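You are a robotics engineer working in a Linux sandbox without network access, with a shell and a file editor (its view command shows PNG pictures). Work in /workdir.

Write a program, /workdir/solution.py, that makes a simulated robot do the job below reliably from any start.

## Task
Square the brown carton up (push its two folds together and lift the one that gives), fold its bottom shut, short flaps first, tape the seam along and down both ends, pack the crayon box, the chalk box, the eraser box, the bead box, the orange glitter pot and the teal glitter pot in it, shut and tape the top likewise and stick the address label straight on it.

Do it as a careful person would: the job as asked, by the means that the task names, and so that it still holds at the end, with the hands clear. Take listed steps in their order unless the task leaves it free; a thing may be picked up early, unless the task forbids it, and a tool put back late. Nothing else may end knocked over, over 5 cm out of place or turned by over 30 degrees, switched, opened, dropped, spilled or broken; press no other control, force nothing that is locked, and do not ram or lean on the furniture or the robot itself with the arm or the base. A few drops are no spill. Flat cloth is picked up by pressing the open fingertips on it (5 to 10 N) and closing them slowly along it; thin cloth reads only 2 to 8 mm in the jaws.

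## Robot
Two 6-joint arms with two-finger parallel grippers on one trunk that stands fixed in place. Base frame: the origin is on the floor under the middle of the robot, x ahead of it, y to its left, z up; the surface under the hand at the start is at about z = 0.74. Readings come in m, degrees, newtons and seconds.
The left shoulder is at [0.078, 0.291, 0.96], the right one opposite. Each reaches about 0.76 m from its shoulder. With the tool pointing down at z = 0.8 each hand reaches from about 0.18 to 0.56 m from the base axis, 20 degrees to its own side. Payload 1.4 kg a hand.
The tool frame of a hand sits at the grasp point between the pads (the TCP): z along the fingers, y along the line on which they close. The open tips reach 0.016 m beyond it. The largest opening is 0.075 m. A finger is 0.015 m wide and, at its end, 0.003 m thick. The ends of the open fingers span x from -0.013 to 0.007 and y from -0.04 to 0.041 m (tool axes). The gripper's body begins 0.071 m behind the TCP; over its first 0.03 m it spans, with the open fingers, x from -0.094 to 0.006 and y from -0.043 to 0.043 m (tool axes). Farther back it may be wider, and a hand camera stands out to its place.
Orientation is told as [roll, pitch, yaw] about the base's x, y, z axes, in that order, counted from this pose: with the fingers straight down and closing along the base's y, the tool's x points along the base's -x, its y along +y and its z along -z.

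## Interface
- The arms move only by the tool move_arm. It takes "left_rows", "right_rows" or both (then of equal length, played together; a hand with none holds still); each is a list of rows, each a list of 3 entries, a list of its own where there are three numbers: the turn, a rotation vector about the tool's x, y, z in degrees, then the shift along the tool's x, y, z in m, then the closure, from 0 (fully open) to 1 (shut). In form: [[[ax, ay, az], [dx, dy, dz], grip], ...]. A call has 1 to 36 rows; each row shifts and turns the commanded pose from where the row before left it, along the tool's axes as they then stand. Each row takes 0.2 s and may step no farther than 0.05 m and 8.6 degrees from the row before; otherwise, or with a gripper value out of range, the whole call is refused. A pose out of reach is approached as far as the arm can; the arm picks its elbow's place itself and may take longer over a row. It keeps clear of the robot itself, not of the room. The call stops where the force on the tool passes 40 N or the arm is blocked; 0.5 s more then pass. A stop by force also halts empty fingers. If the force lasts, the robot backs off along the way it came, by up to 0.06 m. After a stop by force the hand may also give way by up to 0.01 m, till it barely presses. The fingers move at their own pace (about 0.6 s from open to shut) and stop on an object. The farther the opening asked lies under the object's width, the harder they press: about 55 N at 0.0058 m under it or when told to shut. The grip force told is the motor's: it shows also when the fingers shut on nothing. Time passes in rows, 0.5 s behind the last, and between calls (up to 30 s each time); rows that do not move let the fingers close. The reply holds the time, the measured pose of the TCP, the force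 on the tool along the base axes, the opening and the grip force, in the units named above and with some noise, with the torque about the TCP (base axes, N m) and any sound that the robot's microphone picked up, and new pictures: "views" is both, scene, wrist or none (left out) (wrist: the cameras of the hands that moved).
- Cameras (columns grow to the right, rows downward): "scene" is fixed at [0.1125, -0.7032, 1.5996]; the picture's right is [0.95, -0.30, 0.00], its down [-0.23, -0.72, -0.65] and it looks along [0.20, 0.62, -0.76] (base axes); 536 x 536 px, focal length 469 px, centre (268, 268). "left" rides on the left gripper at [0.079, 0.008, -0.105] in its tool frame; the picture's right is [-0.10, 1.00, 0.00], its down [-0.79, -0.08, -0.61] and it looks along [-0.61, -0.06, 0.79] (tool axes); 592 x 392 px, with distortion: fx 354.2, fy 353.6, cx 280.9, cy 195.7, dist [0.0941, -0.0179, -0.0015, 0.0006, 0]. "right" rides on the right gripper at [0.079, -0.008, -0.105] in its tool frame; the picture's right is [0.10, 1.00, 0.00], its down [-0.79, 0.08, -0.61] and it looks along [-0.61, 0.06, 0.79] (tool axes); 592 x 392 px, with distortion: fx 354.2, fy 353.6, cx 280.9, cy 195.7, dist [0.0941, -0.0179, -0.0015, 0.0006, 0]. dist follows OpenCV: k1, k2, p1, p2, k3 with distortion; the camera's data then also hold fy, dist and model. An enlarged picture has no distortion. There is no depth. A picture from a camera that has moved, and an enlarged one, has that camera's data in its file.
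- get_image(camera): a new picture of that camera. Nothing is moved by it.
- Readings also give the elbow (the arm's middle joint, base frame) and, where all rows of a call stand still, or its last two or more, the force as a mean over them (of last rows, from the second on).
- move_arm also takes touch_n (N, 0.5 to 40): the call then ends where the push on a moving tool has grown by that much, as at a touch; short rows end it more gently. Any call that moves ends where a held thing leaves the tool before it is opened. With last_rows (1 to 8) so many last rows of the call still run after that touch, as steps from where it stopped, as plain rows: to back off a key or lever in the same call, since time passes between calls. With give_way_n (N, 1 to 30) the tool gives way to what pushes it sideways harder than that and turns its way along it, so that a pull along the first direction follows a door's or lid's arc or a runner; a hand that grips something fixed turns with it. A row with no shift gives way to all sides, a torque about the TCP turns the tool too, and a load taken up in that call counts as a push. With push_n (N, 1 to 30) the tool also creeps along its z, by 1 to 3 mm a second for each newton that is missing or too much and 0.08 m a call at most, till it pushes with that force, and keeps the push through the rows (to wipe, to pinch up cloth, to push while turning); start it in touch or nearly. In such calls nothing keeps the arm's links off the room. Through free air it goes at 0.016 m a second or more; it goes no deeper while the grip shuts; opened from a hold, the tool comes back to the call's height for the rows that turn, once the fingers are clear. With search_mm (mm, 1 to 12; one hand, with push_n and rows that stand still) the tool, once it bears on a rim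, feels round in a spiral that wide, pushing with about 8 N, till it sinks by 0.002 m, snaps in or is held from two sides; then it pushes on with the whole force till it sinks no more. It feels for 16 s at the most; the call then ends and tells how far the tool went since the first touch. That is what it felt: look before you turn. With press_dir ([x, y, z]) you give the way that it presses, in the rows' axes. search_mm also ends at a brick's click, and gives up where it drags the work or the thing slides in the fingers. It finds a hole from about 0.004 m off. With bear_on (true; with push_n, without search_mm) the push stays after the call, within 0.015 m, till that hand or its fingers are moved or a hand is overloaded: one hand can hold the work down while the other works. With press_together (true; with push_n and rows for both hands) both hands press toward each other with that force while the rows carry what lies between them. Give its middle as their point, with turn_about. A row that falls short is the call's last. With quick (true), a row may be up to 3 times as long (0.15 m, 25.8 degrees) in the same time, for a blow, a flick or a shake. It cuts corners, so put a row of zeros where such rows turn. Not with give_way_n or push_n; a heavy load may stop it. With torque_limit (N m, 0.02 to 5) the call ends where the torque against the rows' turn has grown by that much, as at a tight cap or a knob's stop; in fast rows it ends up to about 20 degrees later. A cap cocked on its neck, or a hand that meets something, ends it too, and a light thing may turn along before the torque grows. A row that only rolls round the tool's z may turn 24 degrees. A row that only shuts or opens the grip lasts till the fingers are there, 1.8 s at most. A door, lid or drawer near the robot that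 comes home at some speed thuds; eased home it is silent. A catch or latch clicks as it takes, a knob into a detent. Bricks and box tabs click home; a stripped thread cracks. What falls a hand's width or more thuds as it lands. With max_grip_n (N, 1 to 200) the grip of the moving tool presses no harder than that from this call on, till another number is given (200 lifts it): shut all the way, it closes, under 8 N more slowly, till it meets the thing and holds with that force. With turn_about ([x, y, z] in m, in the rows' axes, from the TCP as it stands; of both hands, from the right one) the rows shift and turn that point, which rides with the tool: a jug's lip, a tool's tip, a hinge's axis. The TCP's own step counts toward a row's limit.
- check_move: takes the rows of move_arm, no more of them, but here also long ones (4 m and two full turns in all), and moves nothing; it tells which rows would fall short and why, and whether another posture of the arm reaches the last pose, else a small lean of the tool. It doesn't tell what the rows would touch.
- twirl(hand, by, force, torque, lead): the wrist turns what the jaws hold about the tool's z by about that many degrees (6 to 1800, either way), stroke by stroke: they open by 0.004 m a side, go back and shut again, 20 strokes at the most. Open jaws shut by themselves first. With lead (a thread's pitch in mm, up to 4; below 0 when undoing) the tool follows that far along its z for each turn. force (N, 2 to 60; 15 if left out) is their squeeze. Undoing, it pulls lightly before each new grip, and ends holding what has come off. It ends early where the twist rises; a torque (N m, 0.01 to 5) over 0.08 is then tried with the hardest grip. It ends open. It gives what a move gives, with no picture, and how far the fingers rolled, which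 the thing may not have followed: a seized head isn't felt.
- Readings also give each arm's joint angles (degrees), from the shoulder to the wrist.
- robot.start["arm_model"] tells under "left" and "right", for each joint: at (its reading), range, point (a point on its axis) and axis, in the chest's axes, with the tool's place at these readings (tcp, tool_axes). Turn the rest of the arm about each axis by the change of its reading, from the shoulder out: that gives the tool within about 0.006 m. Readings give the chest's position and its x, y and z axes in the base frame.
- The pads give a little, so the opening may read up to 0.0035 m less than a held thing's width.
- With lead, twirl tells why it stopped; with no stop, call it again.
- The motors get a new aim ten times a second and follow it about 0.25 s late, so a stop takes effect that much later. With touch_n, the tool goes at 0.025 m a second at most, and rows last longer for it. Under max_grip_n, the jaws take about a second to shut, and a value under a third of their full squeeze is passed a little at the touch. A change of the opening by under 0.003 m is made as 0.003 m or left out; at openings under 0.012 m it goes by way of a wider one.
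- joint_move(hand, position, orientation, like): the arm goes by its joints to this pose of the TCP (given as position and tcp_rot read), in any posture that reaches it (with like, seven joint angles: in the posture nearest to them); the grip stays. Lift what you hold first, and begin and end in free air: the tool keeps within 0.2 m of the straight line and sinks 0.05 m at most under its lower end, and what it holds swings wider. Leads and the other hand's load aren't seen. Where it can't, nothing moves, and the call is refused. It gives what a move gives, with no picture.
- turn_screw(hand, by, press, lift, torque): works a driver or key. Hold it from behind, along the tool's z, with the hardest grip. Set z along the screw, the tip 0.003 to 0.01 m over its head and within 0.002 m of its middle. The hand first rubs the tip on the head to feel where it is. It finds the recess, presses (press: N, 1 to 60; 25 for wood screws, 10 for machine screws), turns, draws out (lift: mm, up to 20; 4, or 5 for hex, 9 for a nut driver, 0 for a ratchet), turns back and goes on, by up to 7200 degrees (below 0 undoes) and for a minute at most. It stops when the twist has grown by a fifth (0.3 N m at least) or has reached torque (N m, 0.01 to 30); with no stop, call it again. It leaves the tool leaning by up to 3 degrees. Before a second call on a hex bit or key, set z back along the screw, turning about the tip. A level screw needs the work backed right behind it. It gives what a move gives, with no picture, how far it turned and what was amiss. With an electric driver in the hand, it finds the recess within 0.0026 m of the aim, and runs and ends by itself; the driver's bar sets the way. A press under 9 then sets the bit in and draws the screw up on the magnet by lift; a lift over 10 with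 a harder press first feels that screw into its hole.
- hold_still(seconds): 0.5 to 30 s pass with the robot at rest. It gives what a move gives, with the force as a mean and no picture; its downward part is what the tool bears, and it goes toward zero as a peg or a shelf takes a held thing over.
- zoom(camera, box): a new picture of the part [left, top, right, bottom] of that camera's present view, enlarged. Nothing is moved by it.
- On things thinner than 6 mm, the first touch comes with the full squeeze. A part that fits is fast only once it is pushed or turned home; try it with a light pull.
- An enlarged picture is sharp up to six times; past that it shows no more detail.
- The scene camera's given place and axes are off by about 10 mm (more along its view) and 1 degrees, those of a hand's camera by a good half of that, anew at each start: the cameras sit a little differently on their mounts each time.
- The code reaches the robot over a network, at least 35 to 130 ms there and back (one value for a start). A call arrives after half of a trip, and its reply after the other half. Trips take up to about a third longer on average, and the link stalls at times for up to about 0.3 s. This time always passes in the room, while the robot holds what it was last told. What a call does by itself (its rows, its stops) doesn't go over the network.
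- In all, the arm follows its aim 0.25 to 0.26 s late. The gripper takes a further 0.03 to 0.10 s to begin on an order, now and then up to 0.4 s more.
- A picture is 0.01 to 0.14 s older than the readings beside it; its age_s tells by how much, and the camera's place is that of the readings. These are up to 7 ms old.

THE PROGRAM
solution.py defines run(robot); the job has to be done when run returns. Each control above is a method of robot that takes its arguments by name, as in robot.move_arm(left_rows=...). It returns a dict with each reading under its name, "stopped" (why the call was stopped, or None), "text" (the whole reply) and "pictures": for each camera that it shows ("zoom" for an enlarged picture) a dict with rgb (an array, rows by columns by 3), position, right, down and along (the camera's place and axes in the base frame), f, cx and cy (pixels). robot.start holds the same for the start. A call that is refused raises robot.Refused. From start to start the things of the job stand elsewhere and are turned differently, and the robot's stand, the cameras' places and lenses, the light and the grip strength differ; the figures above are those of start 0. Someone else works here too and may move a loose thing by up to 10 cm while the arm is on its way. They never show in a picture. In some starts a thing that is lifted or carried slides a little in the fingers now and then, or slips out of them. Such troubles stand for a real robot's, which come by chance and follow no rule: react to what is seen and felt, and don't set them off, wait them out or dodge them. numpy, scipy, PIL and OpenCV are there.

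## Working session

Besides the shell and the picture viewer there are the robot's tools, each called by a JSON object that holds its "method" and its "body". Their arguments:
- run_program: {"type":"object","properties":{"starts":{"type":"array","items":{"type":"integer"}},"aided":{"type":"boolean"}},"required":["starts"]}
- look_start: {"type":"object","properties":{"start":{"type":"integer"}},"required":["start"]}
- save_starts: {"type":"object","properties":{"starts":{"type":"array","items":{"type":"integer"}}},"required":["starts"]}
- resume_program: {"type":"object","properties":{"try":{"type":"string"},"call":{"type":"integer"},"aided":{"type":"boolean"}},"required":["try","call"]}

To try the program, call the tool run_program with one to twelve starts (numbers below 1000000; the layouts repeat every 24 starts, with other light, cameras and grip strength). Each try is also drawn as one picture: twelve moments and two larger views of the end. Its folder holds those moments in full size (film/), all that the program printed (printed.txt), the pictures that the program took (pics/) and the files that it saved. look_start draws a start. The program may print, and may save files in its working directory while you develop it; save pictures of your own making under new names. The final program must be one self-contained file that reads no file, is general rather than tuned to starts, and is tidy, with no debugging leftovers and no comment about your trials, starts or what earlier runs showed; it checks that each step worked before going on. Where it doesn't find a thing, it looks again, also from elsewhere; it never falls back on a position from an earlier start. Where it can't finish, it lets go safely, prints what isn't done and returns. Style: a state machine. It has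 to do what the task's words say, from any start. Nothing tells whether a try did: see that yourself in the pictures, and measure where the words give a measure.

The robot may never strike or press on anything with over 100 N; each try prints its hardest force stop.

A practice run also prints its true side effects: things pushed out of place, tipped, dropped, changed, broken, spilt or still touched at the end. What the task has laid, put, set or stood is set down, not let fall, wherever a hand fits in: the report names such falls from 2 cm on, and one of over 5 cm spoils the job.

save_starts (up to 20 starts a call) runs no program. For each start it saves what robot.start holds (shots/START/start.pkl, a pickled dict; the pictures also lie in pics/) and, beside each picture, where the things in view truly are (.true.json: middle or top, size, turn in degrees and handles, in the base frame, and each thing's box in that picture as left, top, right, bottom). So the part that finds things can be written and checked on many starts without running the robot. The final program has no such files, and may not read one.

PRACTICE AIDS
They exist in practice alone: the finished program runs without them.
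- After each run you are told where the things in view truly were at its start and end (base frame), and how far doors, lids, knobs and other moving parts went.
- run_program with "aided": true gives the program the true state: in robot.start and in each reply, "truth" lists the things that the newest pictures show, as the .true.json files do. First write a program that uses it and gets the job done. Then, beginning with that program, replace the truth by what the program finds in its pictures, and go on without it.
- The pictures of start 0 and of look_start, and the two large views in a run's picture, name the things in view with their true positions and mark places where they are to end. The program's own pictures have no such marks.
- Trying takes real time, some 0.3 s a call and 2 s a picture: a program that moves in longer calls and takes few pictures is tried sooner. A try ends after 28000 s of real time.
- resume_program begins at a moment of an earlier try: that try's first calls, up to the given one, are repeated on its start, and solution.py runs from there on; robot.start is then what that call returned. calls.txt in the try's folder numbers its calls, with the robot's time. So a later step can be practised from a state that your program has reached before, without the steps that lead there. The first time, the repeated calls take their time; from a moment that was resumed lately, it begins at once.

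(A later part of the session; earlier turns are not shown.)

{"method": "run_program", "body": {"starts": [348,349,350,351,352,353,354,355,356,357,358,359]}}

```text
start 348: the program ran to its end; ended at 1819 s after 911 calls; force stops 0; side effects: none; picture: runs/173_start348/film.png
truly, at the start (base frame, m): brown carton middle [0.397, 0.204, 0.742], turned -90.0 degrees; crayon box middle [0.587, 0.189, 0.75], turned 38.0 degrees; brown carton inside top [0.357, 0.204, 0.818], turned -90.0 degrees; chalk box middle [0.353, 0.5, 0.752], turned 122.0 degrees; eraser box middle [0.683, 0.383, 0.754], turned 34.0 degrees; bead box middle [0.46, 0.548, 0.755], turned -141.0 degrees; orange glitter pot middle [0.454, 0.361, 0.761], turned 73.0 degrees; teal glitter pot middle [0.462, 0.461, 0.761], turned 142.0 degrees; address label middle [0.425, -0.325, 0.815], turned -90.0 degrees; brown carton back bottom flap middle [0.314, 0.054, 0.751], turned to 0.0 degrees (shut 90.0, open 0.0); brown carton back wall middle [0.398, 0.054, 0.751], turned to 178.0 degrees (shut 90.0, open 0.0); brown carton front bottom flap middle [0.313, 0.204, 0.742], turned to 0.0 degrees (shut 90.0, open 0.0); brown carton back top flap middle [0.482, 0.055, 0.751], turned to 0.0 degrees (shut 90.0, open 0.0); brown carton left bottom flap middle [0.317, 0.234, 0.748], turned to 0.0 degrees (shut 90.0, open 0.0); brown carton left wall middle [0.397, 0.234, 0.748], turned to 2.0 degrees (shut 90.0, open 0.0); red tape gun middle [0.464, -0.186, 0.769], turned 2.0 degrees
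truly, at the end (base frame, m): brown carton middle [0.5, -0.093, 0.787], turned 170.0 degrees; address label middle [0.505, -0.045, 0.835], turned -101.0 degrees
truly, parts that move: brown carton back bottom flap turns from 90 (shut) to 0 (open) degrees: 0 at the start, -5.6 to 90.3 on the way, 90 at the end; brown carton back wall turns from 90 (shut) to 0 (open) degrees: 178 at the start, 51.7 to 178 on the way, 92.6 at the end; brown carton front bottom flap turns from 90 (shut) to 0 (open) degrees: 0 at the start, -1.1 to 90.3 on the way, 90 at the end; brown carton back top flap turns from 90 (shut) to 0 (open) degrees: 0 at the start, -0.4 to 90.3 on the way, 90.2 at the end; brown carton left bottom flap turns from 90 (shut) to 0 (open) degrees: 0 at the start, 0 to 101.9 on the way, 89.7 at the end; brown carton left wall turns from 90 (shut) to 0 (open) degrees: 2 at the start, 2 to 128.3 on the way, 87.4 at the end; brown carton left top flap turns from 90 (shut) to 0 (open) degrees: 0 at the start, -3.6 to 107.6 on the way, 89.9 at the end; brown carton front top flap turns from 90 (shut) to 0 (open) degrees: 0 at the start, 0 to 90.3 on the way, 90.2 at the end
The carton is packed, taped and labelled.

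start 349: the program ran to its end; ended at 1823 s after 974 calls; force stops 0; side effects: none; picture: runs/173_start349/film.png
truly, at the start (base frame, m): brown carton middle [0.331, 0.075, 0.742], turned -94.0 degrees; crayon box middle [0.349, 0.303, 0.75], turned 105.0 degrees; brown carton inside top [0.291, 0.078, 0.818], turned -94.0 degrees; chalk box middle [0.313, 0.417, 0.752], turned -86.0 degrees; eraser box middle [0.564, 0.011, 0.754], turned -62.0 degrees; bead box middle [0.547, 0.367, 0.755], turned 167.0 degrees; orange glitter pot middle [0.501, 0.132, 0.761], turned 25.0 degrees; teal glitter pot middle [0.561, 0.277, 0.761], turned 93.0 degrees; address label middle [0.401, -0.456, 0.815], turned -65.0 degrees; brown carton back bottom flap middle [0.236, -0.068, 0.751], turned to 0.0 degrees (shut 90.0, open 0.0); brown carton back wall middle [0.319, -0.074, 0.751], turned to 178.0 degrees (shut 90.0, open 0.0); brown carton front bottom flap middle [0.247, 0.082, 0.742], turned to 0.0 degrees (shut 90.0, open 0.0); brown carton left bottom flap middle [0.253, 0.111, 0.748], turned to 0.0 degrees (shut 90.0, open 0.0); brown carton left wall middle [0.333, 0.105, 0.748], turned to 2.0 degrees (shut 90.0, open 0.0); brown carton back top flap middle [0.403, -0.081, 0.751], turned to 0.0 degrees (shut 90.0, open 0.0); brown carton front top flap middle [0.414, 0.069, 0.742], turned to 0.0 degrees (shut 90.0, open 0.0)
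truly, at the end (base frame, m): brown carton middle [0.54, 0.041, 0.787], turned -163.0 degrees; brown carton inside top [0.518, 0.115, 0.748], turned -163.0 degrees; address label middle [0.522, 0.086, 0.835], turned -72.0 degrees; label feeder middle [0.425, -0.445, 0.777], turned -65.0 degrees
truly, parts that move: brown carton back bottom flap turns from 90 (shut) to 0 (open) degrees: 0 at the start, -5.2 to 90.3 on the way, 90 at the end; brown carton back wall turns from 90 (shut) to 0 (open) degrees: 178 at the start, 51.5 to 178 on the way, 92.6 at the end; brown carton front bottom flap turns from 90 (shut) to 0 (open) degrees: 0 at the start, -0.9 to 90.3 on the way, 90 at the end; brown carton left bottom flap turns from 90 (shut) to 0 (open) degrees: 0 at the start, -0.1 to 107.6 on the way, 89.7 at the end; brown carton left wall turns from 90 (shut) to 0 (open) degrees: 2 at the start, 2 to 128.5 on the way, 87.4 at the end; brown carton back top flap turns from 90 (shut) to 0 (open) degrees: 0 at the start, -0.1 to 90.3 on the way, 90.2 at the end; brown carton front top flap turns from 90 (shut) to 0 (open) degrees: 0 at the start, 0 to 90.3 on the way, 90.1 at the end; brown carton left top flap turns from 90 (shut) to 0 (open) degrees: 0 at the start, -3.8 to 109.7 on the way, 89.9 at the end
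pack: the bead box is not held
The carton is packed, taped and labelled.

start 350: the program ran to its end; ended at 1722 s after 847 calls; force stops 0; side effects: none; picture: runs/173_start350/film.png
truly, at the start (base frame, m): brown carton middle [0.458, 0.111, 0.742], turned -97.0 degrees; crayon box middle [0.397, 0.357, 0.75], turned -139.0 degrees; brown carton inside top [0.419, 0.116, 0.818], turned -97.0 degrees; chalk box middle [0.515, 0.395, 0.752], turned -133.0 degrees; eraser box middle [0.652, 0.281, 0.754], turned -88.0 degrees; bead box middle [0.668, 0.488, 0.755], turned 157.0 degrees; orange glitter pot middle [0.612, 0.379, 0.761], turned -89.0 degrees; teal glitter pot middle [0.458, 0.507, 0.761], turned 27.0 degrees; address label middle [0.58, -0.406, 0.815], turned -89.0 degrees; brown carton back bottom flap middle [0.357, -0.027, 0.751], turned to 0.0 degrees (shut 90.0, open 0.0); brown carton front bottom flap middle [0.375, 0.122, 0.742], turned to 0.0 degrees (shut 90.0, open 0.0); brown carton back wall middle [0.44, -0.037, 0.751], turned to 178.0 degrees (shut 90.0, open 0.0); brown carton left bottom flap middle [0.383, 0.151, 0.748], turned to 0.0 degrees (shut 90.0, open 0.0); brown carton left wall middle [0.462, 0.141, 0.748], turned to 2.0 degrees (shut 90.0, open 0.0); brown carton back top flap middle [0.523, -0.048, 0.751], turned to 0.0 degrees (shut 90.0, open 0.0); brown carton front top flap middle [0.542, 0.101, 0.742], turned to 0.0 degrees (shut 90.0, open 0.0)
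truly, at the end (base frame, m): brown carton middle [0.418, -0.107, 0.787], turned 137.0 degrees; address label middle [0.448, -0.068, 0.835], turned 48.0 degrees
truly, parts that move: brown carton back bottom flap turns from 90 (shut) to 0 (open) degrees: 0 at the start, -4.6 to 90.3 on the way, 90 at the end; brown carton front bottom flap turns from 90 (shut) to 0 (open) degrees: 0 at the start, -1 to 90.3 on the way, 90 at the end; brown carton back wall turns from 90 (shut) to 0 (open) degrees: 178 at the start, 51.1 to 178 on the way, 91.9 at the end; brown carton left bottom flap turns from 90 (shut) to 0 (open) degrees: 0 at the start, 0 to 102.8 on the way, 89.7 at the end; brown carton left wall turns from 90 (shut) to 0 (open) degrees: 2 at the start, 2 to 128.9 on the way, 88.1 at the end; brown carton back top flap turns from 90 (shut) to 0 (open) degrees: 0 at the start, -0.2 to 90.3 on the way, 90.2 at the end; brown carton front top flap turns from 90 (shut) to 0 (open) degrees: 0 at the start, 0 to 90.3 on the way, 90.2 at the end; brown carton left top flap turns from 90 (shut) to 0 (open) degrees: 0 at the start, -4.3 to 110.5 on the way, 89.9 at the end
The carton is packed, taped and labelled.

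start 351: the program ran to its end; ended at 1781 s after 924 calls; force stops 0; side effects: none; picture: runs/173_start351/film.png
truly, at the start (base frame, m): brown carton middle [0.486, 0.097, 0.742], turned -68.0 degrees; crayon box middle [0.431, 0.292, 0.75], turned 148.0 degrees; brown carton inside top [0.449, 0.082, 0.818], turned -68.0 degrees; chalk box middle [0.42, 0.403, 0.752], turned 29.0 degrees; eraser box middle [0.698, 0.063, 0.754], turned -58.0 degrees; bead box middle [0.679, 0.424, 0.755], turned -85.0 degrees; orange glitter pot middle [0.713, 0.181, 0.761], turned -163.0 degrees; teal glitter pot middle [0.614, 0.332, 0.761], turned 126.0 degrees; address label middle [0.467, -0.446, 0.815], turned -110.0 degrees; brown carton back bottom flap middle [0.466, -0.073, 0.751], turned to 0.0 degrees (shut 90.0, open 0.0); brown carton front bottom flap middle [0.408, 0.065, 0.742], turned to 0.0 degrees (shut 90.0, open 0.0); brown carton left bottom flap middle [0.401, 0.095, 0.748], turned to 0.0 degrees (shut 90.0, open 0.0); brown carton right bottom flap middle [0.481, -0.1, 0.744], turned to -0.0 degrees (shut 90.0, open 0.0); brown carton back wall middle [0.543, -0.041, 0.751], turned to 178.0 degrees (shut 90.0, open 0.0); brown carton left wall middle [0.474, 0.125, 0.748], turned to 2.0 degrees (shut 90.0, open 0.0); red tape gun middle [0.527, -0.244, 0.769], turned 1.0 degrees
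truly, at the end (base frame, m): brown carton middle [0.52, -0.05, 0.787], turned -178.0 degrees; address label middle [0.518, -0.001, 0.835], turned -87.0 degrees; label feeder middle [0.492, -0.455, 0.777], turned -110.0 degrees
truly, parts that move: brown carton back bottom flap turns from 90 (shut) to 0 (open) degrees: 0 at the start, -11.2 to 90.3 on the way, 90 at the end; brown carton front bottom flap turns from 90 (shut) to 0 (open) degrees: 0 at the start, -1.3 to 90.3 on the way, 90 at the end; brown carton left bottom flap turns from 90 (shut) to 0 (open) degrees: 0 at the start, -0.3 to 116.2 on the way, 89.7 at the end; brown carton right bottom flap turns from 90 (shut) to 0 (open) degrees: -0 at the start, -2.1 to 120.7 on the way, 89.7 at the end; brown carton back wall turns from 90 (shut) to 0 (open) degrees: 178 at the start, 52.2 to 178 on the way, 91 at the end; brown carton left wall turns from 90 (shut) to 0 (open) degrees: 2 at the start, 2 to 127.8 on the way, 89 at the end; brown carton left top flap turns from 90 (shut) to 0 (open) degrees: 0 at the start, -3.7 to 110.5 on the way, 89.9 at the end; brown carton front top flap turns from 90 (shut) to 0 (open) degrees: 0 at the start, 0 to 90.3 on the way, 90.2 at the end
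The carton is packed, taped and labelled.

start 352: the program ran to its end; ended at 1996 s after 1051 calls; force stops 0; side effects: none; picture: runs/173_start352/film.png
truly, at the start (base frame, m): brown carton middle [0.345, 0.017, 0.742], turned -96.0 degrees; crayon box middle [0.506, 0.321, 0.75], turned 95.0 degrees; brown carton inside top [0.305, 0.022, 0.818], turned -96.0 degrees; chalk box middle [0.357, 0.242, 0.752], turned 77.0 degrees; eraser box middle [0.561, 0.165, 0.754], turned -72.0 degrees; bead box middle [0.257, 0.306, 0.755], turned -120.0 degrees; orange glitter pot middle [0.463, 0.174, 0.761], turned -20.0 degrees; teal glitter pot middle [0.28, 0.187, 0.761], turned 75.0 degrees; address label middle [0.312, -0.519, 0.815], turned -82.0 degrees; brown carton front bottom flap middle [0.261, 0.027, 0.742], turned to 0.0 degrees (shut 90.0, open 0.0); brown carton left bottom flap middle [0.268, 0.056, 0.748], turned to 0.0 degrees (shut 90.0, open 0.0); brown carton back bottom flap middle [0.245, -0.122, 0.751], turned to 0.0 degrees (shut 90.0, open 0.0); brown carton left wall middle [0.348, 0.047, 0.748], turned to 2.0 degrees (shut 90.0, open 0.0); brown carton back wall middle [0.328, -0.132, 0.751], turned to 178.0 degrees (shut 90.0, open 0.0); brown carton front top flap middle [0.428, 0.008, 0.742], turned to 0.0 degrees (shut 90.0, open 0.0); brown carton left top flap middle [0.427, 0.039, 0.748], turned to 0.0 degrees (shut 90.0, open 0.0)
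truly, at the end (base frame, m): brown carton middle [0.409, -0.109, 0.787], turned 141.0 degrees; address label middle [0.443, -0.066, 0.835], turned -128.0 degrees; label feeder middle [0.338, -0.515, 0.777], turned -82.0 degrees
truly, parts that move: brown carton front bottom flap turns from 90 (shut) to 0 (open) degrees: 0 at the start, -1.6 to 90.3 on the way, 90 at the end; brown carton left bottom flap turns from 90 (shut) to 0 (open) degrees: 0 at the start, 0 to 107.6 on the way, 89.7 at the end; brown carton back bottom flap turns from 90 (shut) to 0 (open) degrees: 0 at the start, -4.7 to 90.3 on the way, 90 at the end; brown carton left wall turns from 90 (shut) to 0 (open) degrees: 2 at the start, 2 to 127.7 on the way, 87.4 at the end; brown carton back wall turns from 90 (shut) to 0 (open) degrees: 178 at the start, 52.3 to 178 on the way, 92.6 at the end; brown carton front top flap turns from 90 (shut) to 0 (open) degrees: 0 at the start, 0 to 90.3 on the way, 90.1 at the end; brown carton left top flap turns from 90 (shut) to 0 (open) degrees: 0 at the start, -4.1 to 107 on the way, 89.9 at the end; brown carton back top flap turns from 90 (shut) to 0 (open) degrees: 0 at the start, -0.2 to 90.3 on the way, 90.2 at the end
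pack: the chalk box is not held
pack: the chalk box is not held
pack: the chalk box is not held
pack: the chalk box has slipped
The carton is packed, taped and labelled.

start 353: the program ran to its end; ended at 1806 s after 950 calls; force stops 0; side effects: none; picture: runs/173_start353/film.png
truly, at the start (base frame, m): brown carton middle [0.477, 0.149, 0.742], turned -80.0 degrees; crayon box middle [0.633, 0.484, 0.75], turned -71.0 degrees; brown carton inside top [0.438, 0.142, 0.818], turned -80.0 degrees; chalk box middle [0.479, 0.43, 0.752], turned 157.0 degrees; eraser box middle [0.731, 0.28, 0.754], turned -61.0 degrees; bead box middle [0.498, 0.554, 0.755], turned 47.0 degrees; orange glitter pot middle [0.759, 0.502, 0.761], turned -142.0 degrees; teal glitter pot middle [0.58, 0.362, 0.761], turned -72.0 degrees; address label middle [0.518, -0.378, 0.815], turned -65.0 degrees; brown carton back bottom flap middle [0.422, -0.014, 0.751], turned to 0.0 degrees (shut 90.0, open 0.0); brown carton right bottom flap middle [0.431, -0.043, 0.744], turned to -0.0 degrees (shut 90.0, open 0.0); brown carton front bottom flap middle [0.395, 0.134, 0.742], turned to 0.0 degrees (shut 90.0, open 0.0); brown carton left bottom flap middle [0.393, 0.164, 0.748], turned to 0.0 degrees (shut 90.0, open 0.0); brown carton back wall middle [0.504, 0.001, 0.751], turned to 178.0 degrees (shut 90.0, open 0.0); brown carton left wall middle [0.472, 0.178, 0.748], turned to 2.0 degrees (shut 90.0, open 0.0); brown carton left top flap middle [0.551, 0.193, 0.748], turned to 0.0 degrees (shut 90.0, open 0.0)
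truly, at the end (base frame, m): brown carton middle [0.422, -0.1, 0.787], turned 138.0 degrees; address label middle [0.455, -0.067, 0.835], turned 48.0 degrees
truly, parts that move: brown carton back bottom flap turns from 90 (shut) to 0 (open) degrees: 0 at the start, -7.4 to 90.3 on the way, 90 at the end; brown carton right bottom flap turns from 90 (shut) to 0 (open) degrees: -0 at the start, -2.2 to 115.8 on the way, 89.7 at the end; brown carton front bottom flap turns from 90 (shut) to 0 (open) degrees: 0 at the start, -1.3 to 90.3 on the way, 90 at the end; brown carton left bottom flap turns from 90 (shut) to 0 (open) degrees: 0 at the start, 0 to 104.4 on the way, 89.7 at the end; brown carton back wall turns from 90 (shut) to 0 (open) degrees: 178 at the start, 51.3 to 178 on the way, 91.6 at the end; brown carton left wall turns from 90 (shut) to 0 (open) degrees: 2 at the start, 2 to 128.7 on the way, 88.4 at the end; brown carton left top flap turns from 90 (shut) to 0 (open) degrees: 0 at the start, -4.3 to 110.5 on the way, 89.9 at the end; brown carton back top flap turns from 90 (shut) to 0 (open) degrees: 0 at the start, -0.1 to 90.3 on the way, 90.2 at the end
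pack: stopped in row 1 (left hand): the held thing left the tool; the commanded pose is now the measured o
pack: the crayon box has slipped
The carton is packed, taped and labelled.

start 354: the program ran to its end; ended at 2092 s after 1050 calls; force stops 0; side effects: none; picture: runs/173_start354/film.png
truly, at the start (base frame, m): brown carton middle [0.464, 0.15, 0.742], turned -8.0 degrees; crayon box middle [0.468, 0.338, 0.75], turned -11.0 degrees; brown carton inside top [0.458, 0.111, 0.818], turned -8.0 degrees; chalk box middle [0.468, 0.459, 0.752], turned -4.0 degrees; eraser box middle [0.6, 0.408, 0.754], turned 75.0 degrees; bead box middle [0.555, 0.532, 0.755], turned -163.0 degrees; orange glitter pot middle [0.695, 0.482, 0.761], turned -119.0 degrees; teal glitter pot middle [0.341, 0.496, 0.761], turned -155.0 degrees; address label middle [0.447, -0.364, 0.815], turned -122.0 degrees; brown carton left bottom flap middle [0.423, 0.075, 0.748], turned to 0.0 degrees (shut 90.0, open 0.0); brown carton front bottom flap middle [0.452, 0.067, 0.742], turned to 0.0 degrees (shut 90.0, open 0.0); brown carton left wall middle [0.434, 0.154, 0.748], turned to 2.0 degrees (shut 90.0, open 0.0); brown carton left top flap middle [0.445, 0.234, 0.748], turned to 0.0 degrees (shut 90.0, open 0.0); brown carton front top flap middle [0.476, 0.233, 0.742], turned to 0.0 degrees (shut 90.0, open 0.0); brown carton back bottom flap middle [0.601, 0.046, 0.751], turned to 0.0 degrees (shut 90.0, open 0.0); brown carton back wall middle [0.612, 0.129, 0.751], turned to 178.0 degrees (shut 90.0, open 0.0)
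truly, at the end (base frame, m): brown carton middle [0.459, -0.062, 0.787], turned 178.0 degrees; address label middle [0.462, -0.013, 0.835], turned -90.0 degrees; label feeder middle [0.469, -0.377, 0.777], turned -122.0 degrees
truly, parts that move: brown carton left bottom flap turns from 90 (shut) to 0 (open) degrees: 0 at the start, -0.2 to 106.1 on the way, 89.7 at the end; brown carton front bottom flap turns from 90 (shut) to 0 (open) degrees: 0 at the start, -0.8 to 90.3 on the way, 90 at the end; brown carton left wall turns from 90 (shut) to 0 (open) degrees: 2 at the start, 2 to 128.7 on the way, 87.4 at the end; brown carton left top flap turns from 90 (shut) to 0 (open) degrees: 0 at the start, -3.8 to 109.5 on the way, 89.9 at the end; brown carton front top flap turns from 90 (shut) to 0 (open) degrees: 0 at the start, -0.1 to 90.3 on the way, 90.2 at the end; brown carton back bottom flap turns from 90 (shut) to 0 (open) degrees: 0 at the start, -5.4 to 90.3 on the way, 90 at the end; brown carton back wall turns from 90 (shut) to 0 (open) degrees: 178 at the start, 51.3 to 178 on the way, 92.6 at the end; brown carton back top flap turns from 90 (shut) to 0 (open) degrees: 0 at the start, 0 to 90.3 on the way, 90.2 at the end
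turn: the carton is not as expected
turn: the carton is not as expected
pack: stopped in row 1 (left hand): the held thing left the tool; the commanded pose is now the measured o
pack: the orange glitter pot is not held
The carton is packed, taped and labelled.

start 355: the program ran to its end; ended at 1840 s after 972 calls; force stops 0; side effects: none; picture: runs/173_start355/film.png
truly, at the start (base frame, m): brown carton middle [0.299, 0.06, 0.742], turned -102.0 degrees; crayon box middle [0.571, 0.185, 0.75], turned -163.0 degrees; brown carton inside top [0.26, 0.068, 0.818], turned -102.0 degrees; chalk box middle [0.303, 0.452, 0.752], turned 83.0 degrees; eraser box middle [0.232, 0.358, 0.754], turned -86.0 degrees; bead box middle [0.559, 0.298, 0.755], turned -127.0 degrees; orange glitter pot middle [0.32, 0.214, 0.761], turned -156.0 degrees; teal glitter pot middle [0.424, 0.188, 0.761], turned -176.0 degrees; address label middle [0.435, -0.432, 0.815], turned -104.0 degrees; brown carton back wall middle [0.269, -0.087, 0.751], turned to 178.0 degrees (shut 90.0, open 0.0); brown carton back bottom flap middle [0.187, -0.07, 0.751], turned to 0.0 degrees (shut 90.0, open 0.0); brown carton back top flap middle [0.351, -0.104, 0.751], turned to 0.0 degrees (shut 90.0, open 0.0); brown carton left wall middle [0.305, 0.09, 0.748], turned to 2.0 degrees (shut 90.0, open 0.0); brown carton front bottom flap middle [0.217, 0.077, 0.742], turned to 0.0 degrees (shut 90.0, open 0.0); brown carton front top flap middle [0.381, 0.043, 0.742], turned to 0.0 degrees (shut 90.0, open 0.0); brown carton left bottom flap middle [0.227, 0.106, 0.748], turned to 0.0 degrees (shut 90.0, open 0.0)
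truly, at the end (base frame, m): brown carton middle [0.467, -0.04, 0.787], turned -171.0 degrees; brown carton inside top [0.455, 0.036, 0.748], turned -171.0 degrees; address label middle [0.452, 0.002, 0.835], turned -79.0 degrees; label feeder middle [0.46, -0.438, 0.777], turned -104.0 degrees
truly, parts that move: brown carton back wall turns from 90 (shut) to 0 (open) degrees: 178 at the start, 51.8 to 178 on the way, 91.1 at the end; brown carton back bottom flap turns from 90 (shut) to 0 (open) degrees: 0 at the start, -6.3 to 90.3 on the way, 90 at the end; brown carton back top flap turns from 90 (shut) to 0 (open) degrees: 0 at the start, -0.1 to 90.3 on the way, 90.2 at the end; brown carton left wall turns from 90 (shut) to 0 (open) degrees: 2 at the start, 2 to 128.2 on the way, 88.9 at the end; brown carton front bottom flap turns from 90 (shut) to 0 (open) degrees: 0 at the start, -1 to 90.3 on the way, 90 at the end; brown carton front top flap turns from 90 (shut) to 0 (open) degrees: 0 at the start, 0 to 90.3 on the way, 90.1 at the end; brown carton left bottom flap turns from 90 (shut) to 0 (open) degrees: 0 at the start, -0.2 to 115.5 on the way, 89.7 at the end; brown carton left top flap turns from 90 (shut) to 0 (open) degrees: 0 at the start, -4.4 to 107 on the way, 89.9 at the end
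The carton is packed, taped and labelled.

start 356: the program ran to its end; ended at 2214 s after 1086 calls; force stops 0; side effects: none; picture: runs/173_start356/film.png
truly, at the start (base frame, m): brown carton middle [0.449, 0.183, 0.742], turned -94.0 degrees; crayon box middle [0.656, 0.129, 0.75], turned -149.0 degrees; brown carton inside top [0.41, 0.186, 0.818], turned -94.0 degrees; chalk box middle [0.447, 0.497, 0.752], turned 168.0 degrees; eraser box middle [0.711, 0.475, 0.754], turned 12.0 degrees; bead box middle [0.717, 0.337, 0.755], turned -44.0 degrees; orange glitter pot middle [0.597, 0.428, 0.761], turned 89.0 degrees; teal glitter pot middle [0.428, 0.37, 0.761], turned -137.0 degrees; address label middle [0.55, -0.353, 0.815], turned -74.0 degrees; brown carton back bottom flap middle [0.355, 0.039, 0.751], turned to 0.0 degrees (shut 90.0, open 0.0); brown carton back wall middle [0.439, 0.033, 0.751], turned to 178.0 degrees (shut 90.0, open 0.0); brown carton front bottom flap middle [0.366, 0.189, 0.742], turned to 0.0 degrees (shut 90.0, open 0.0); brown carton left bottom flap middle [0.372, 0.219, 0.748], turned to 0.0 degrees (shut 90.0, open 0.0); brown carton back top flap middle [0.522, 0.028, 0.751], turned to 0.0 degrees (shut 90.0, open 0.0); red tape gun middle [0.478, -0.164, 0.769], turned 2.0 degrees; brown carton left wall middle [0.451, 0.213, 0.748], turned to 2.0 degrees (shut 90.0, open 0.0)
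truly, at the end (base frame, m): brown carton middle [0.486, -0.029, 0.787], turned 140.0 degrees; address label middle [0.518, 0.012, 0.835], turned 48.0 degrees
truly, parts that move: brown carton back bottom flap turns from 90 (shut) to 0 (open) degrees: 0 at the start, -10.1 to 90.3 on the way, 90 at the end; brown carton back wall turns from 90 (shut) to 0 (open) degrees: 178 at the start, 51.1 to 178 on the way, 91.5 at the end; brown carton front bottom flap turns from 90 (shut) to 0 (open) degrees: 0 at the start, -1.1 to 90.3 on the way, 90 at the end; brown carton left bottom flap turns from 90 (shut) to 0 (open) degrees: 0 at the start, 0 to 103.2 on the way, 89.7 at the end; brown carton back top flap turns from 90 (shut) to 0 (open) degrees: 0 at the start, 0 to 90.3 on the way, 90.1 at the end; brown carton left wall turns from 90 (shut) to 0 (open) degrees: 2 at the start, 2 to 128.9 on the way, 88.5 at the end; brown carton left top flap turns from 90 (shut) to 0 (open) degrees: 0 at the start, -4 to 108.2 on the way, 89.8 at the end; brown carton front top flap turns from 90 (shut) to 0 (open) degrees: 0 at the start, -0.1 to 90.3 on the way, 90.1 at the end
fold: the last flap does not go down
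tape: the gun is not to be seen
tape: the carton has given way to the gun
The carton is packed, taped and labelled.

start 357: the program ran to its end; ended at 1883 s after 1013 calls; force stops 0; side effects: none; picture: runs/173_start357/film.png
truly, at the start (base frame, m): brown carton middle [0.468, 0.076, 0.742], turned -69.0 degrees; crayon box middle [0.48, 0.329, 0.75], turned -127.0 degrees; brown carton inside top [0.431, 0.062, 0.818], turned -69.0 degrees; chalk box middle [0.35, 0.299, 0.752], turned 71.0 degrees; eraser box middle [0.38, 0.424, 0.754], turned -1.0 degrees; bead box middle [0.481, 0.427, 0.755], turned -170.0 degrees; orange glitter pot middle [0.632, 0.346, 0.761], turned 46.0 degrees; teal glitter pot middle [0.661, 0.439, 0.761], turned -41.0 degrees; address label middle [0.44, -0.421, 0.815], turned -94.0 degrees; brown carton front bottom flap middle [0.39, 0.046, 0.742], turned to 0.0 degrees (shut 90.0, open 0.0); brown carton left bottom flap middle [0.382, 0.075, 0.748], turned to 0.0 degrees (shut 90.0, open 0.0); brown carton back bottom flap middle [0.443, -0.094, 0.751], turned to 0.0 degrees (shut 90.0, open 0.0); brown carton right bottom flap middle [0.458, -0.121, 0.744], turned to -0.0 degrees (shut 90.0, open 0.0); brown carton left wall middle [0.457, 0.104, 0.748], turned to 2.0 degrees (shut 90.0, open 0.0); brown carton back wall middle [0.522, -0.064, 0.751], turned to 178.0 degrees (shut 90.0, open 0.0); brown carton left top flap middle [0.532, 0.133, 0.748], turned to 0.0 degrees (shut 90.0, open 0.0)
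truly, at the end (base frame, m): brown carton middle [0.502, -0.049, 0.787], turned -179.0 degrees; address label middle [0.501, -0.003, 0.835], turned -88.0 degrees; label feeder middle [0.466, -0.423, 0.777], turned -94.0 degrees
truly, parts that move: brown carton front bottom flap turns from 90 (shut) to 0 (open) degrees: 0 at the start, -1.3 to 90.3 on the way, 90 at the end; brown carton left bottom flap turns from 90 (shut) to 0 (open) degrees: 0 at the start, 0 to 110.2 on the way, 89.7 at the end; brown carton back bottom flap turns from 90 (shut) to 0 (open) degrees: 0 at the start, -6.7 to 90.3 on the way, 90 at the end; brown carton right bottom flap turns from 90 (shut) to 0 (open) degrees: -0 at the start, -0.6 to 117.6 on the way, 89.7 at the end; brown carton left wall turns from 90 (shut) to 0 (open) degrees: 2 at the start, 2 to 128.9 on the way, 88.5 at the end; brown carton back wall turns from 90 (shut) to 0 (open) degrees: 178 at the start, 51.1 to 178 on the way, 91.5 at the end; brown carton left top flap turns from 90 (shut) to 0 (open) degrees: 0 at the start, -5.1 to 108.1 on the way, 89.8 at the end; brown carton front top flap turns from 90 (shut) to 0 (open) degrees: 0 at the start, 0 to 90.3 on the way, 90.1 at the end
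return_gun: stopped in row 6 (right hand): the held thing left the tool; the commanded pose is now the measured 
The carton is packed, taped and labelled.

start 358: the program ran to its end; ended at 1670 s after 912 calls; force stops 0; side effects: none; picture: runs/173_start358/film.png
truly, at the start (base frame, m): brown carton middle [0.411, 0.023, 0.742], turned -109.0 degrees; crayon box middle [0.459, 0.219, 0.75], turned 38.0 degrees; brown carton inside top [0.374, 0.036, 0.818], turned -109.0 degrees; chalk box middle [0.29, 0.252, 0.752], turned 98.0 degrees; eraser box middle [0.62, -0.012, 0.754], turned -28.0 degrees; bead box middle [0.423, 0.423, 0.755], turned -64.0 degrees; orange glitter pot middle [0.586, 0.153, 0.761], turned 126.0 degrees; teal glitter pot middle [0.464, 0.338, 0.761], turned -162.0 degrees; address label middle [0.481, -0.508, 0.815], turned -113.0 degrees; brown carton back bottom flap middle [0.284, -0.092, 0.751], turned to 0.0 degrees (shut 90.0, open 0.0); brown carton back wall middle [0.363, -0.119, 0.751], turned to 178.0 degrees (shut 90.0, open 0.0); brown carton back top flap middle [0.443, -0.145, 0.751], turned to 0.0 degrees (shut 90.0, open 0.0); brown carton front bottom flap middle [0.332, 0.05, 0.742], turned to 0.0 degrees (shut 90.0, open 0.0); brown carton left bottom flap middle [0.345, 0.077, 0.748], turned to 0.0 degrees (shut 90.0, open 0.0); brown carton left wall middle [0.421, 0.052, 0.748], turned to 2.0 degrees (shut 90.0, open 0.0); brown carton front top flap middle [0.491, -0.003, 0.742], turned to 0.0 degrees (shut 90.0, open 0.0)
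truly, at the end (base frame, m): brown carton middle [0.41, -0.101, 0.787], turned 136.0 degrees; address label middle [0.448, -0.068, 0.835], turned 48.0 degrees; label feeder middle [0.505, -0.518, 0.777], turned -113.0 degrees
truly, parts that move: brown carton back bottom flap turns from 90 (shut) to 0 (open) degrees: 0 at the start, -4.7 to 90.3 on the way, 90 at the end; brown carton back wall turns from 90 (shut) to 0 (open) degrees: 178 at the start, 50.8 to 178 on the way, 91.3 at the end; brown carton back top flap turns from 90 (shut) to 0 (open) degrees: 0 at the start, -0.2 to 90.3 on the way, 90.2 at the end; brown carton front bottom flap turns from 90 (shut) to 0 (open) degrees: 0 at the start, -1.2 to 90.3 on the way, 90 at the end; brown carton left bottom flap turns from 90 (shut) to 0 (open) degrees: 0 at the start, -0.3 to 105.7 on the way, 89.7 at the end; brown carton left wall turns from 90 (shut) to 0 (open) degrees: 2 at the start, 2 to 129.2 on the way, 88.7 at the end; brown carton front top flap turns from 90 (shut) to 0 (open) degrees: 0 at the start, -0.1 to 90.3 on the way, 90.2 at the end; brown carton left top flap turns from 90 (shut) to 0 (open) degrees: 0 at the start, -3.2 to 107.3 on the way, 89.9 at the end
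The carton is packed, taped and labelled.

start 359: the program ran to its end; ended at 1900 s after 970 calls; force stops 0; side effects: none; picture: runs/173_start359/film.png
truly, at the start (base frame, m): brown carton middle [0.396, 0.118, 0.742], turned -117.0 degrees; crayon box middle [0.343, 0.309, 0.75], turned -21.0 degrees; brown carton inside top [0.361, 0.137, 0.818], turned -117.0 degrees; chalk box middle [0.306, 0.458, 0.752], turned -102.0 degrees; eraser box middle [0.476, 0.301, 0.754], turned -12.0 degrees; bead box middle [0.549, 0.515, 0.755], turned -74.0 degrees; orange glitter pot middle [0.482, 0.408, 0.761], turned 38.0 degrees; teal glitter pot middle [0.68, 0.425, 0.761], turned -162.0 degrees; address label middle [0.438, -0.362, 0.815], turned -81.0 degrees; brown carton back bottom flap middle [0.253, 0.024, 0.751], turned to 0.0 degrees (shut 90.0, open 0.0); brown carton back wall middle [0.327, -0.015, 0.751], turned to 178.0 degrees (shut 90.0, open 0.0); brown carton back top flap middle [0.402, -0.053, 0.751], turned to 0.0 degrees (shut 90.0, open 0.0); brown carton front bottom flap middle [0.322, 0.157, 0.742], turned to 0.0 degrees (shut 90.0, open 0.0); brown carton left bottom flap middle [0.339, 0.182, 0.748], turned to 0.0 degrees (shut 90.0, open 0.0); brown carton left wall middle [0.41, 0.145, 0.748], turned to 2.0 degrees (shut 90.0, open 0.0); brown carton front top flap middle [0.471, 0.08, 0.742], turned to 0.0 degrees (shut 90.0, open 0.0)
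truly, at the end (base frame, m): brown carton middle [0.491, -0.073, 0.787], turned 175.0 degrees; address label middle [0.489, -0.03, 0.835], turned -93.0 degrees
truly, parts that move: brown carton back bottom flap turns from 90 (shut) to 0 (open) degrees: 0 at the start, -5.7 to 90.3 on the way, 90 at the end; brown carton back wall turns from 90 (shut) to 0 (open) degrees: 178 at the start, 52 to 178 on the way, 92.3 at the end; brown carton back top flap turns from 90 (shut) to 0 (open) degrees: 0 at the start, -0.2 to 90.3 on the way, 90.2 at the end; brown carton front bottom flap turns from 90 (shut) to 0 (open) degrees: 0 at the start, -1 to 90.3 on the way, 90 at the end; brown carton left bottom flap turns from 90 (shut) to 0 (open) degrees: 0 at the start, 0 to 105.8 on the way, 89.7 at the end; brown carton left wall turns from 90 (shut) to 0 (open) degrees: 2 at the start, 2 to 128 on the way, 87.7 at the end; brown carton front top flap turns from 90 (shut) to 0 (open) degrees: 0 at the start, 0 to 90.3 on the way, 90.1 at the end; brown carton left top flap turns from 90 (shut) to 0 (open) degrees: 0 at the start, -3.8 to 108.9 on the way, 89.8 at the end
return_gun: stopped in row 5 (right hand): the held thing left the tool; the commanded pose is now the measured 
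The carton is packed, taped and labelled.
```

```bash
cd /workdir; cp solution.py old/clean_173.py; rm -rf src_173; cp -r src src_173; python3 dev/ends.py 173; cat dev/ends.py; ls runs/173_start356 runs/173_start356/film; cat runs/173_start357/printed.txt; for s in 357 359 358; do echo $s; tail -42 runs/173_start$s/calls.txt | awk '{printf "%s:%s:%s ", $1,$2,$4}'; echo; done; sed -n '/def return_gun/,$p' solution.py
```

```text
import sys,glob,os
from PIL import Image, ImageDraw
run=sys.argv[1]; ds=sorted(glob.glob('runs/%s_start*'%run))
W=Image.new('RGB',(6*268,(len(ds)+2)//3*268)); d=ImageDraw.Draw(W)
for k,x in enumerate(ds):
    fs=sorted(glob.glob(x+'/film/*.png'))
    for j,f in enumerate((fs[0],fs[-1])):
        im=Image.open(f).convert('RGB'); w,h=im.size
        W.paste(im.crop((int(.28*w),int(.26*h),w,int(.98*h))).resize((268,268),Image.LANCZOS),((k%3*2+j)*268,k//3*268))
    d.text((k%3*536+3,k//3*268+2),x.split('start')[1],fill=(255,255,0))
W.save('tmp/ends.png')
runs/173_start356:
calls.txt
film
film.png
pics
printed.txt
solution.py

runs/173_start356/film:
00_0s.png
01_47s.png
02_101s.png
03_184s.png
04_291s.png
05_483s.png
06_802s.png
07_990s.png
08_1217s.png
09_1503s.png
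10_1874s.png
11_2214s.png
return_gun: stopped in row 6 (right hand): the held thing left the tool; the commanded pose is now the measured 
The carton is packed, taped and labelled.
357
972:1826.8:move_arm 973:1827.9:move_arm 974:1828.8:move_arm 975:1829.8:move_arm 976:1831.3:move_arm 977:1832.3:move_arm 978:1833.7:move_arm 979:1835.5:move_arm 980:1838.8:move_arm 981:1839.5:move_arm 982:1840.3:move_arm 983:1841.1:joint_move 984:1844.2:move_arm 985:1844.3:zoom 986:1846.9:zoom 987:1846.9:zoom 988:1847.0:zoom 989:1847.1:zoom 990:1851.6:move_arm 991:1852.5:move_arm 992:1852.6:get_image 993:1853.6:move_arm 994:1854.6:move_arm 995:1855.5:move_arm 996:1856.5:move_arm 997:1858.1:move_arm 998:1859.0:move_arm 999:1860.4:move_arm 1000:1862.2:move_arm 1001:1868.0:move_arm 1002:1869.1:move_arm 1003:1870.1:move_arm 1004:1871.1:move_arm 1005:1872.0:move_arm 1006:1873.2:move_arm 1007:1874.0:move_arm 1008:1874.7:move_arm 1009:1875.5:move_arm 1010:1876.4:move_arm 1011:1878.6:move_arm 1012:1878.7:get_image 1013:1883.5:move_arm 
359
929:1833.6:move_arm 930:1835.5:move_arm 931:1836.3:move_arm 932:1837.1:move_arm 933:1839.1:move_arm 934:1840.5:move_arm 935:1841.9:move_arm 936:1842.7:joint_move 937:1846.7:move_arm 938:1847.5:joint_move 939:1850.8:move_arm 940:1850.9:zoom 941:1853.4:zoom 942:1853.5:zoom 943:1853.7:zoom 944:1853.8:zoom 945:1858.7:move_arm 946:1859.8:hold_still 947:1859.9:get_image 948:1864.2:move_arm 949:1868.7:move_arm 950:1869.7:move_arm 951:1870.8:move_arm 952:1871.8:move_arm 953:1871.9:get_image 954:1873.2:move_arm 955:1874.2:move_arm 956:1875.8:move_arm 957:1876.9:move_arm 958:1878.3:move_arm 959:1879.9:move_arm 960:1886.2:move_arm 961:1887.4:move_arm 962:1888.4:move_arm 963:1889.7:move_arm 964:1890.5:move_arm 965:1891.3:move_arm 966:1892.1:move_arm 967:1893.1:move_arm 968:1895.3:move_arm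 969:1895.4:get_image 970:1900.0:move_arm 
358
871:1594.9:move_arm 872:1595.8:move_arm 873:1597.6:move_arm 874:1600.4:move_arm 875:1601.6:move_arm 876:1604.8:move_arm 877:1607.5:move_arm 878:1608.7:move_arm 879:1611.9:move_arm 880:1614.7:move_arm 881:1615.8:move_arm 882:1618.2:move_arm 883:1623.1:move_arm 884:1628.8:move_arm 885:1628.9:zoom 886:1631.6:zoom 887:1631.7:zoom 888:1639.0:move_arm 889:1640.0:move_arm 890:1641.0:move_arm 891:1641.0:get_image 892:1642.0:move_arm 893:1643.0:move_arm 894:1644.0:move_arm 895:1644.9:move_arm 896:1646.5:move_arm 897:1647.5:move_arm 898:1648.8:move_arm 899:1650.4:move_arm 900:1655.3:move_arm 901:1656.5:move_arm 902:1657.5:move_arm 903:1658.5:move_arm 904:1659.4:move_arm 905:1660.6:move_arm 906:1661.3:move_arm 907:1662.1:move_arm 908:1662.8:move_arm 909:1663.8:move_arm 910:1666.0:move_arm 911:1666.0:get_image 912:1670.0:move_arm 
    def return_gun(self):
        body, upright = self.body, SQUARE not in self.todo
        carton = self.see_carton(bend=(0,) * 4) if upright else body.things["carton"]

        def in_the_way(shift):
            hull, spare = moved(getattr(carton, "hull", carton), BASE.shifted(shift)), 12 * shift.any()
            free, beside = (grip_rooms(body, [self.gun_home], [self.gun_grip], obstacles)[0] for obstacles in ([], [hull]))
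            return 1000 * gun_room(self.gun_home, [hull]) < 13 + spare or beside < min(6 + spare, free - 1)

        shift = next(y * Y for y in np.arange(0, .3, .01) if y > .28 or not in_the_way(y * Y))
        if shift.any() and not upright:
            return None
        if shift.any():
            self.slide_carton(carton.pose.shifted(shift))
            return "return_gun"
        self.fetch_gun(self.gun_grip)
        self.lay_gun(self.gun_home)
        body.park(*HANDS)
        self.done(GUN_BACK)
        return None


def run(robot):
    job = Job(robot)
    while job.state:
        job.step()
    print("Not done: " + "; ".join(job.todo) if job.todo else "The carton is packed, taped and labelled.")
```

View /workdir/tmp/ends.png

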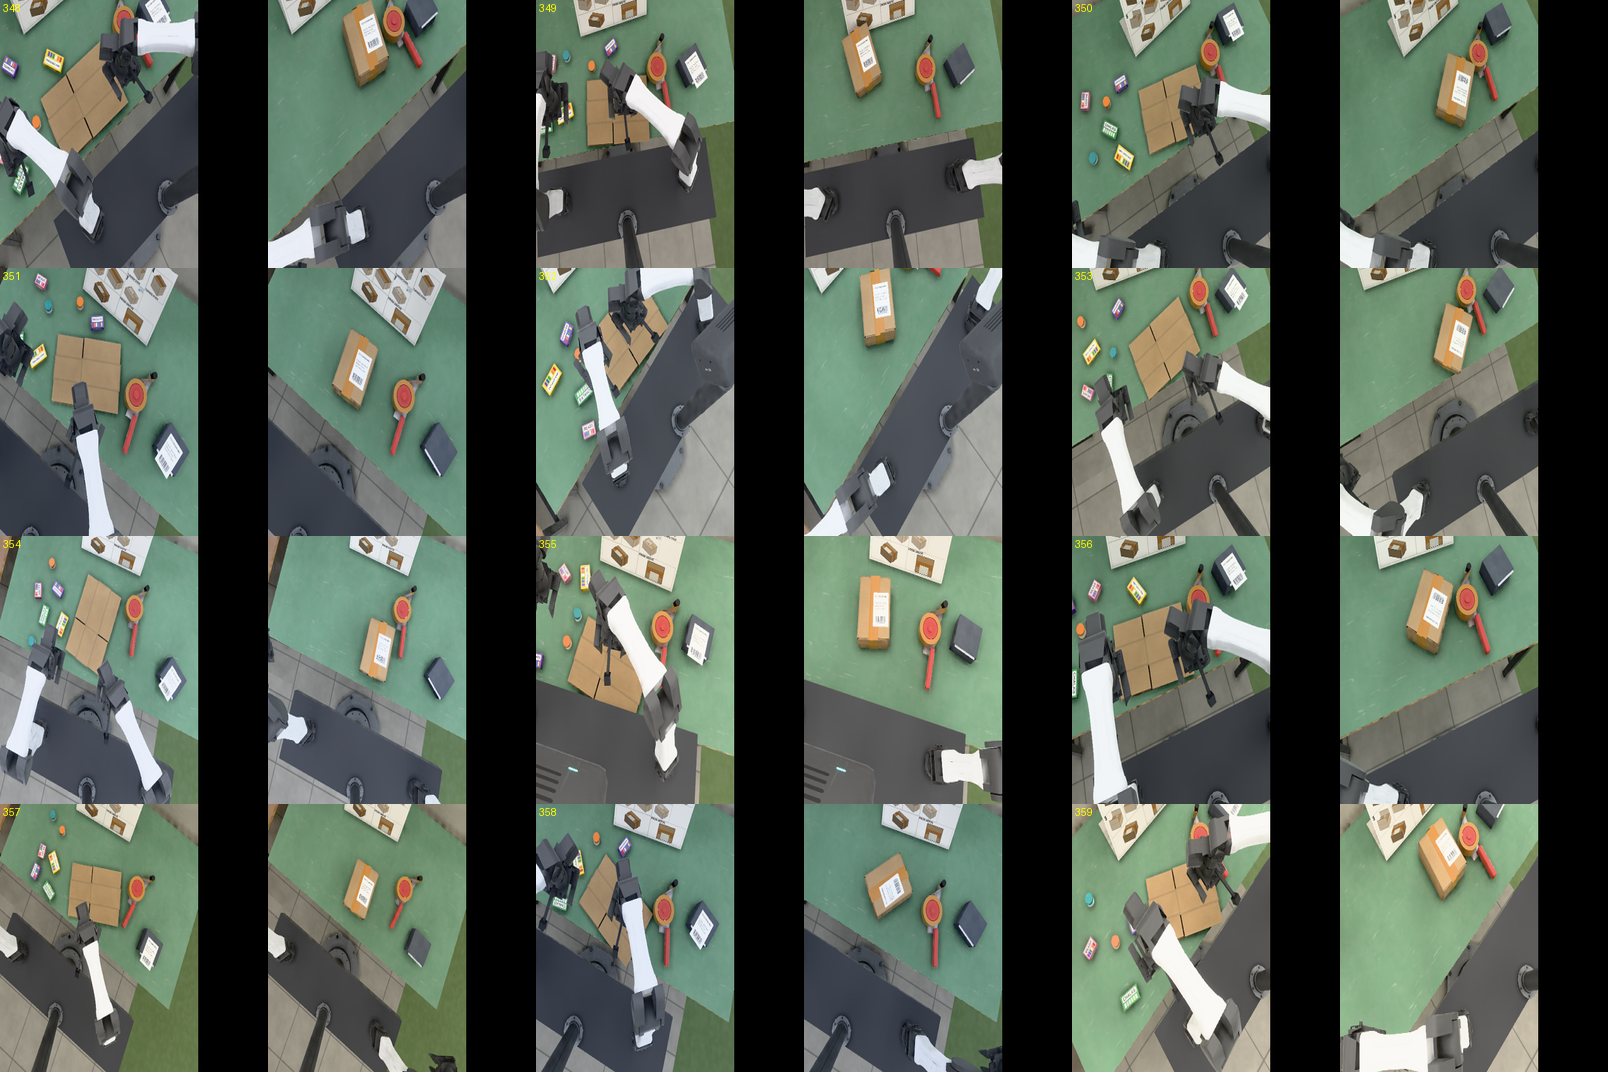

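```bash
cd /workdir; cat > dev/tapes.py <<'E'
import sys,glob,os,json
import numpy as np
from PIL import Image, ImageDraw
ds=sorted(glob.glob('runs/%s_start*'%sys.argv[1]))
rows=[]
for x in ds:
    calls={int(l.split()[0]):l.split()[3] for l in open(x+'/calls.txt') if l[0].isdigit()}
    P={}
    for f in glob.glob(x+'/pics/*.png'):
        k,n=os.path.basename(f)[:-4].split('_')[:2]
        if n in('left','right') and calls.get(int(k)-1)=='hold_still' and int(k)>130: P[int(k)]=(n,f,json.load(open(f[:-4]+'.json')))
    ks=sorted(P)
    pairs=[(a,b) for a,b in zip(ks,ks[1:]) if P[a][0]=='left' and P[b][0]=='right' and b-a<9]
    low=[(a,b) for a,b in pairs if P[a][2]['position'][2]+P[b][2]['position'][2]<2.17]
    down=[k for k in ks if P[k][0]=='left' and k<pairs[-1][0] and np.array(P[k][2]['along'])[2]<-.93]
    print(x[-3:],[(a,round(P[a][2]['position'][2]+P[b][2]['position'][2],2)) for a,b in pairs],down[-7:])
    top=pairs[-1]; bottom=[p for p in low if p[0]<top[0]-150][-1]
    rows.append((x[-3:],[P[k][1] for k in (*bottom,down[-1],*top)]))
for part in (0,1):
    R=rows[6*part:6*part+6]; W=Image.new('RGB',(5*330,len(R)*230)); d=ImageDraw.Draw(W)
    for r,(n,fs) in enumerate(R):
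        for c,f in enumerate(fs):
            W.paste(Image.open(f).convert('RGB').crop((70,0,500,300)).resize((330,230),Image.LANCZOS),(330*c,230*r)); d.text((330*c+3,230*r+2),n+' '+os.path.basename(f),fill=(255,255,0))
    W.save('tmp/tapes%d.png'%part)
E
python3 dev/tapes.py 173
```

```text
348 [] []Traceback (most recent call last):
  File "/workdir/dev/tapes.py", line 17, in <module>
    top=pairs[-1]; bottom=[p for p in low if p[0]<top[0]-150][-1]
        ~~~~~^^^^
IndexError: list index out of range
```

View /workdir/tmp/tapes0.png

```text
The path /workdir/tmp/tapes0.png does not exist. Please provide a valid path.
```

View /workdir/tmp/tapes1.png

```text
The path /workdir/tmp/tapes1.png does not exist. Please provide a valid path.
```

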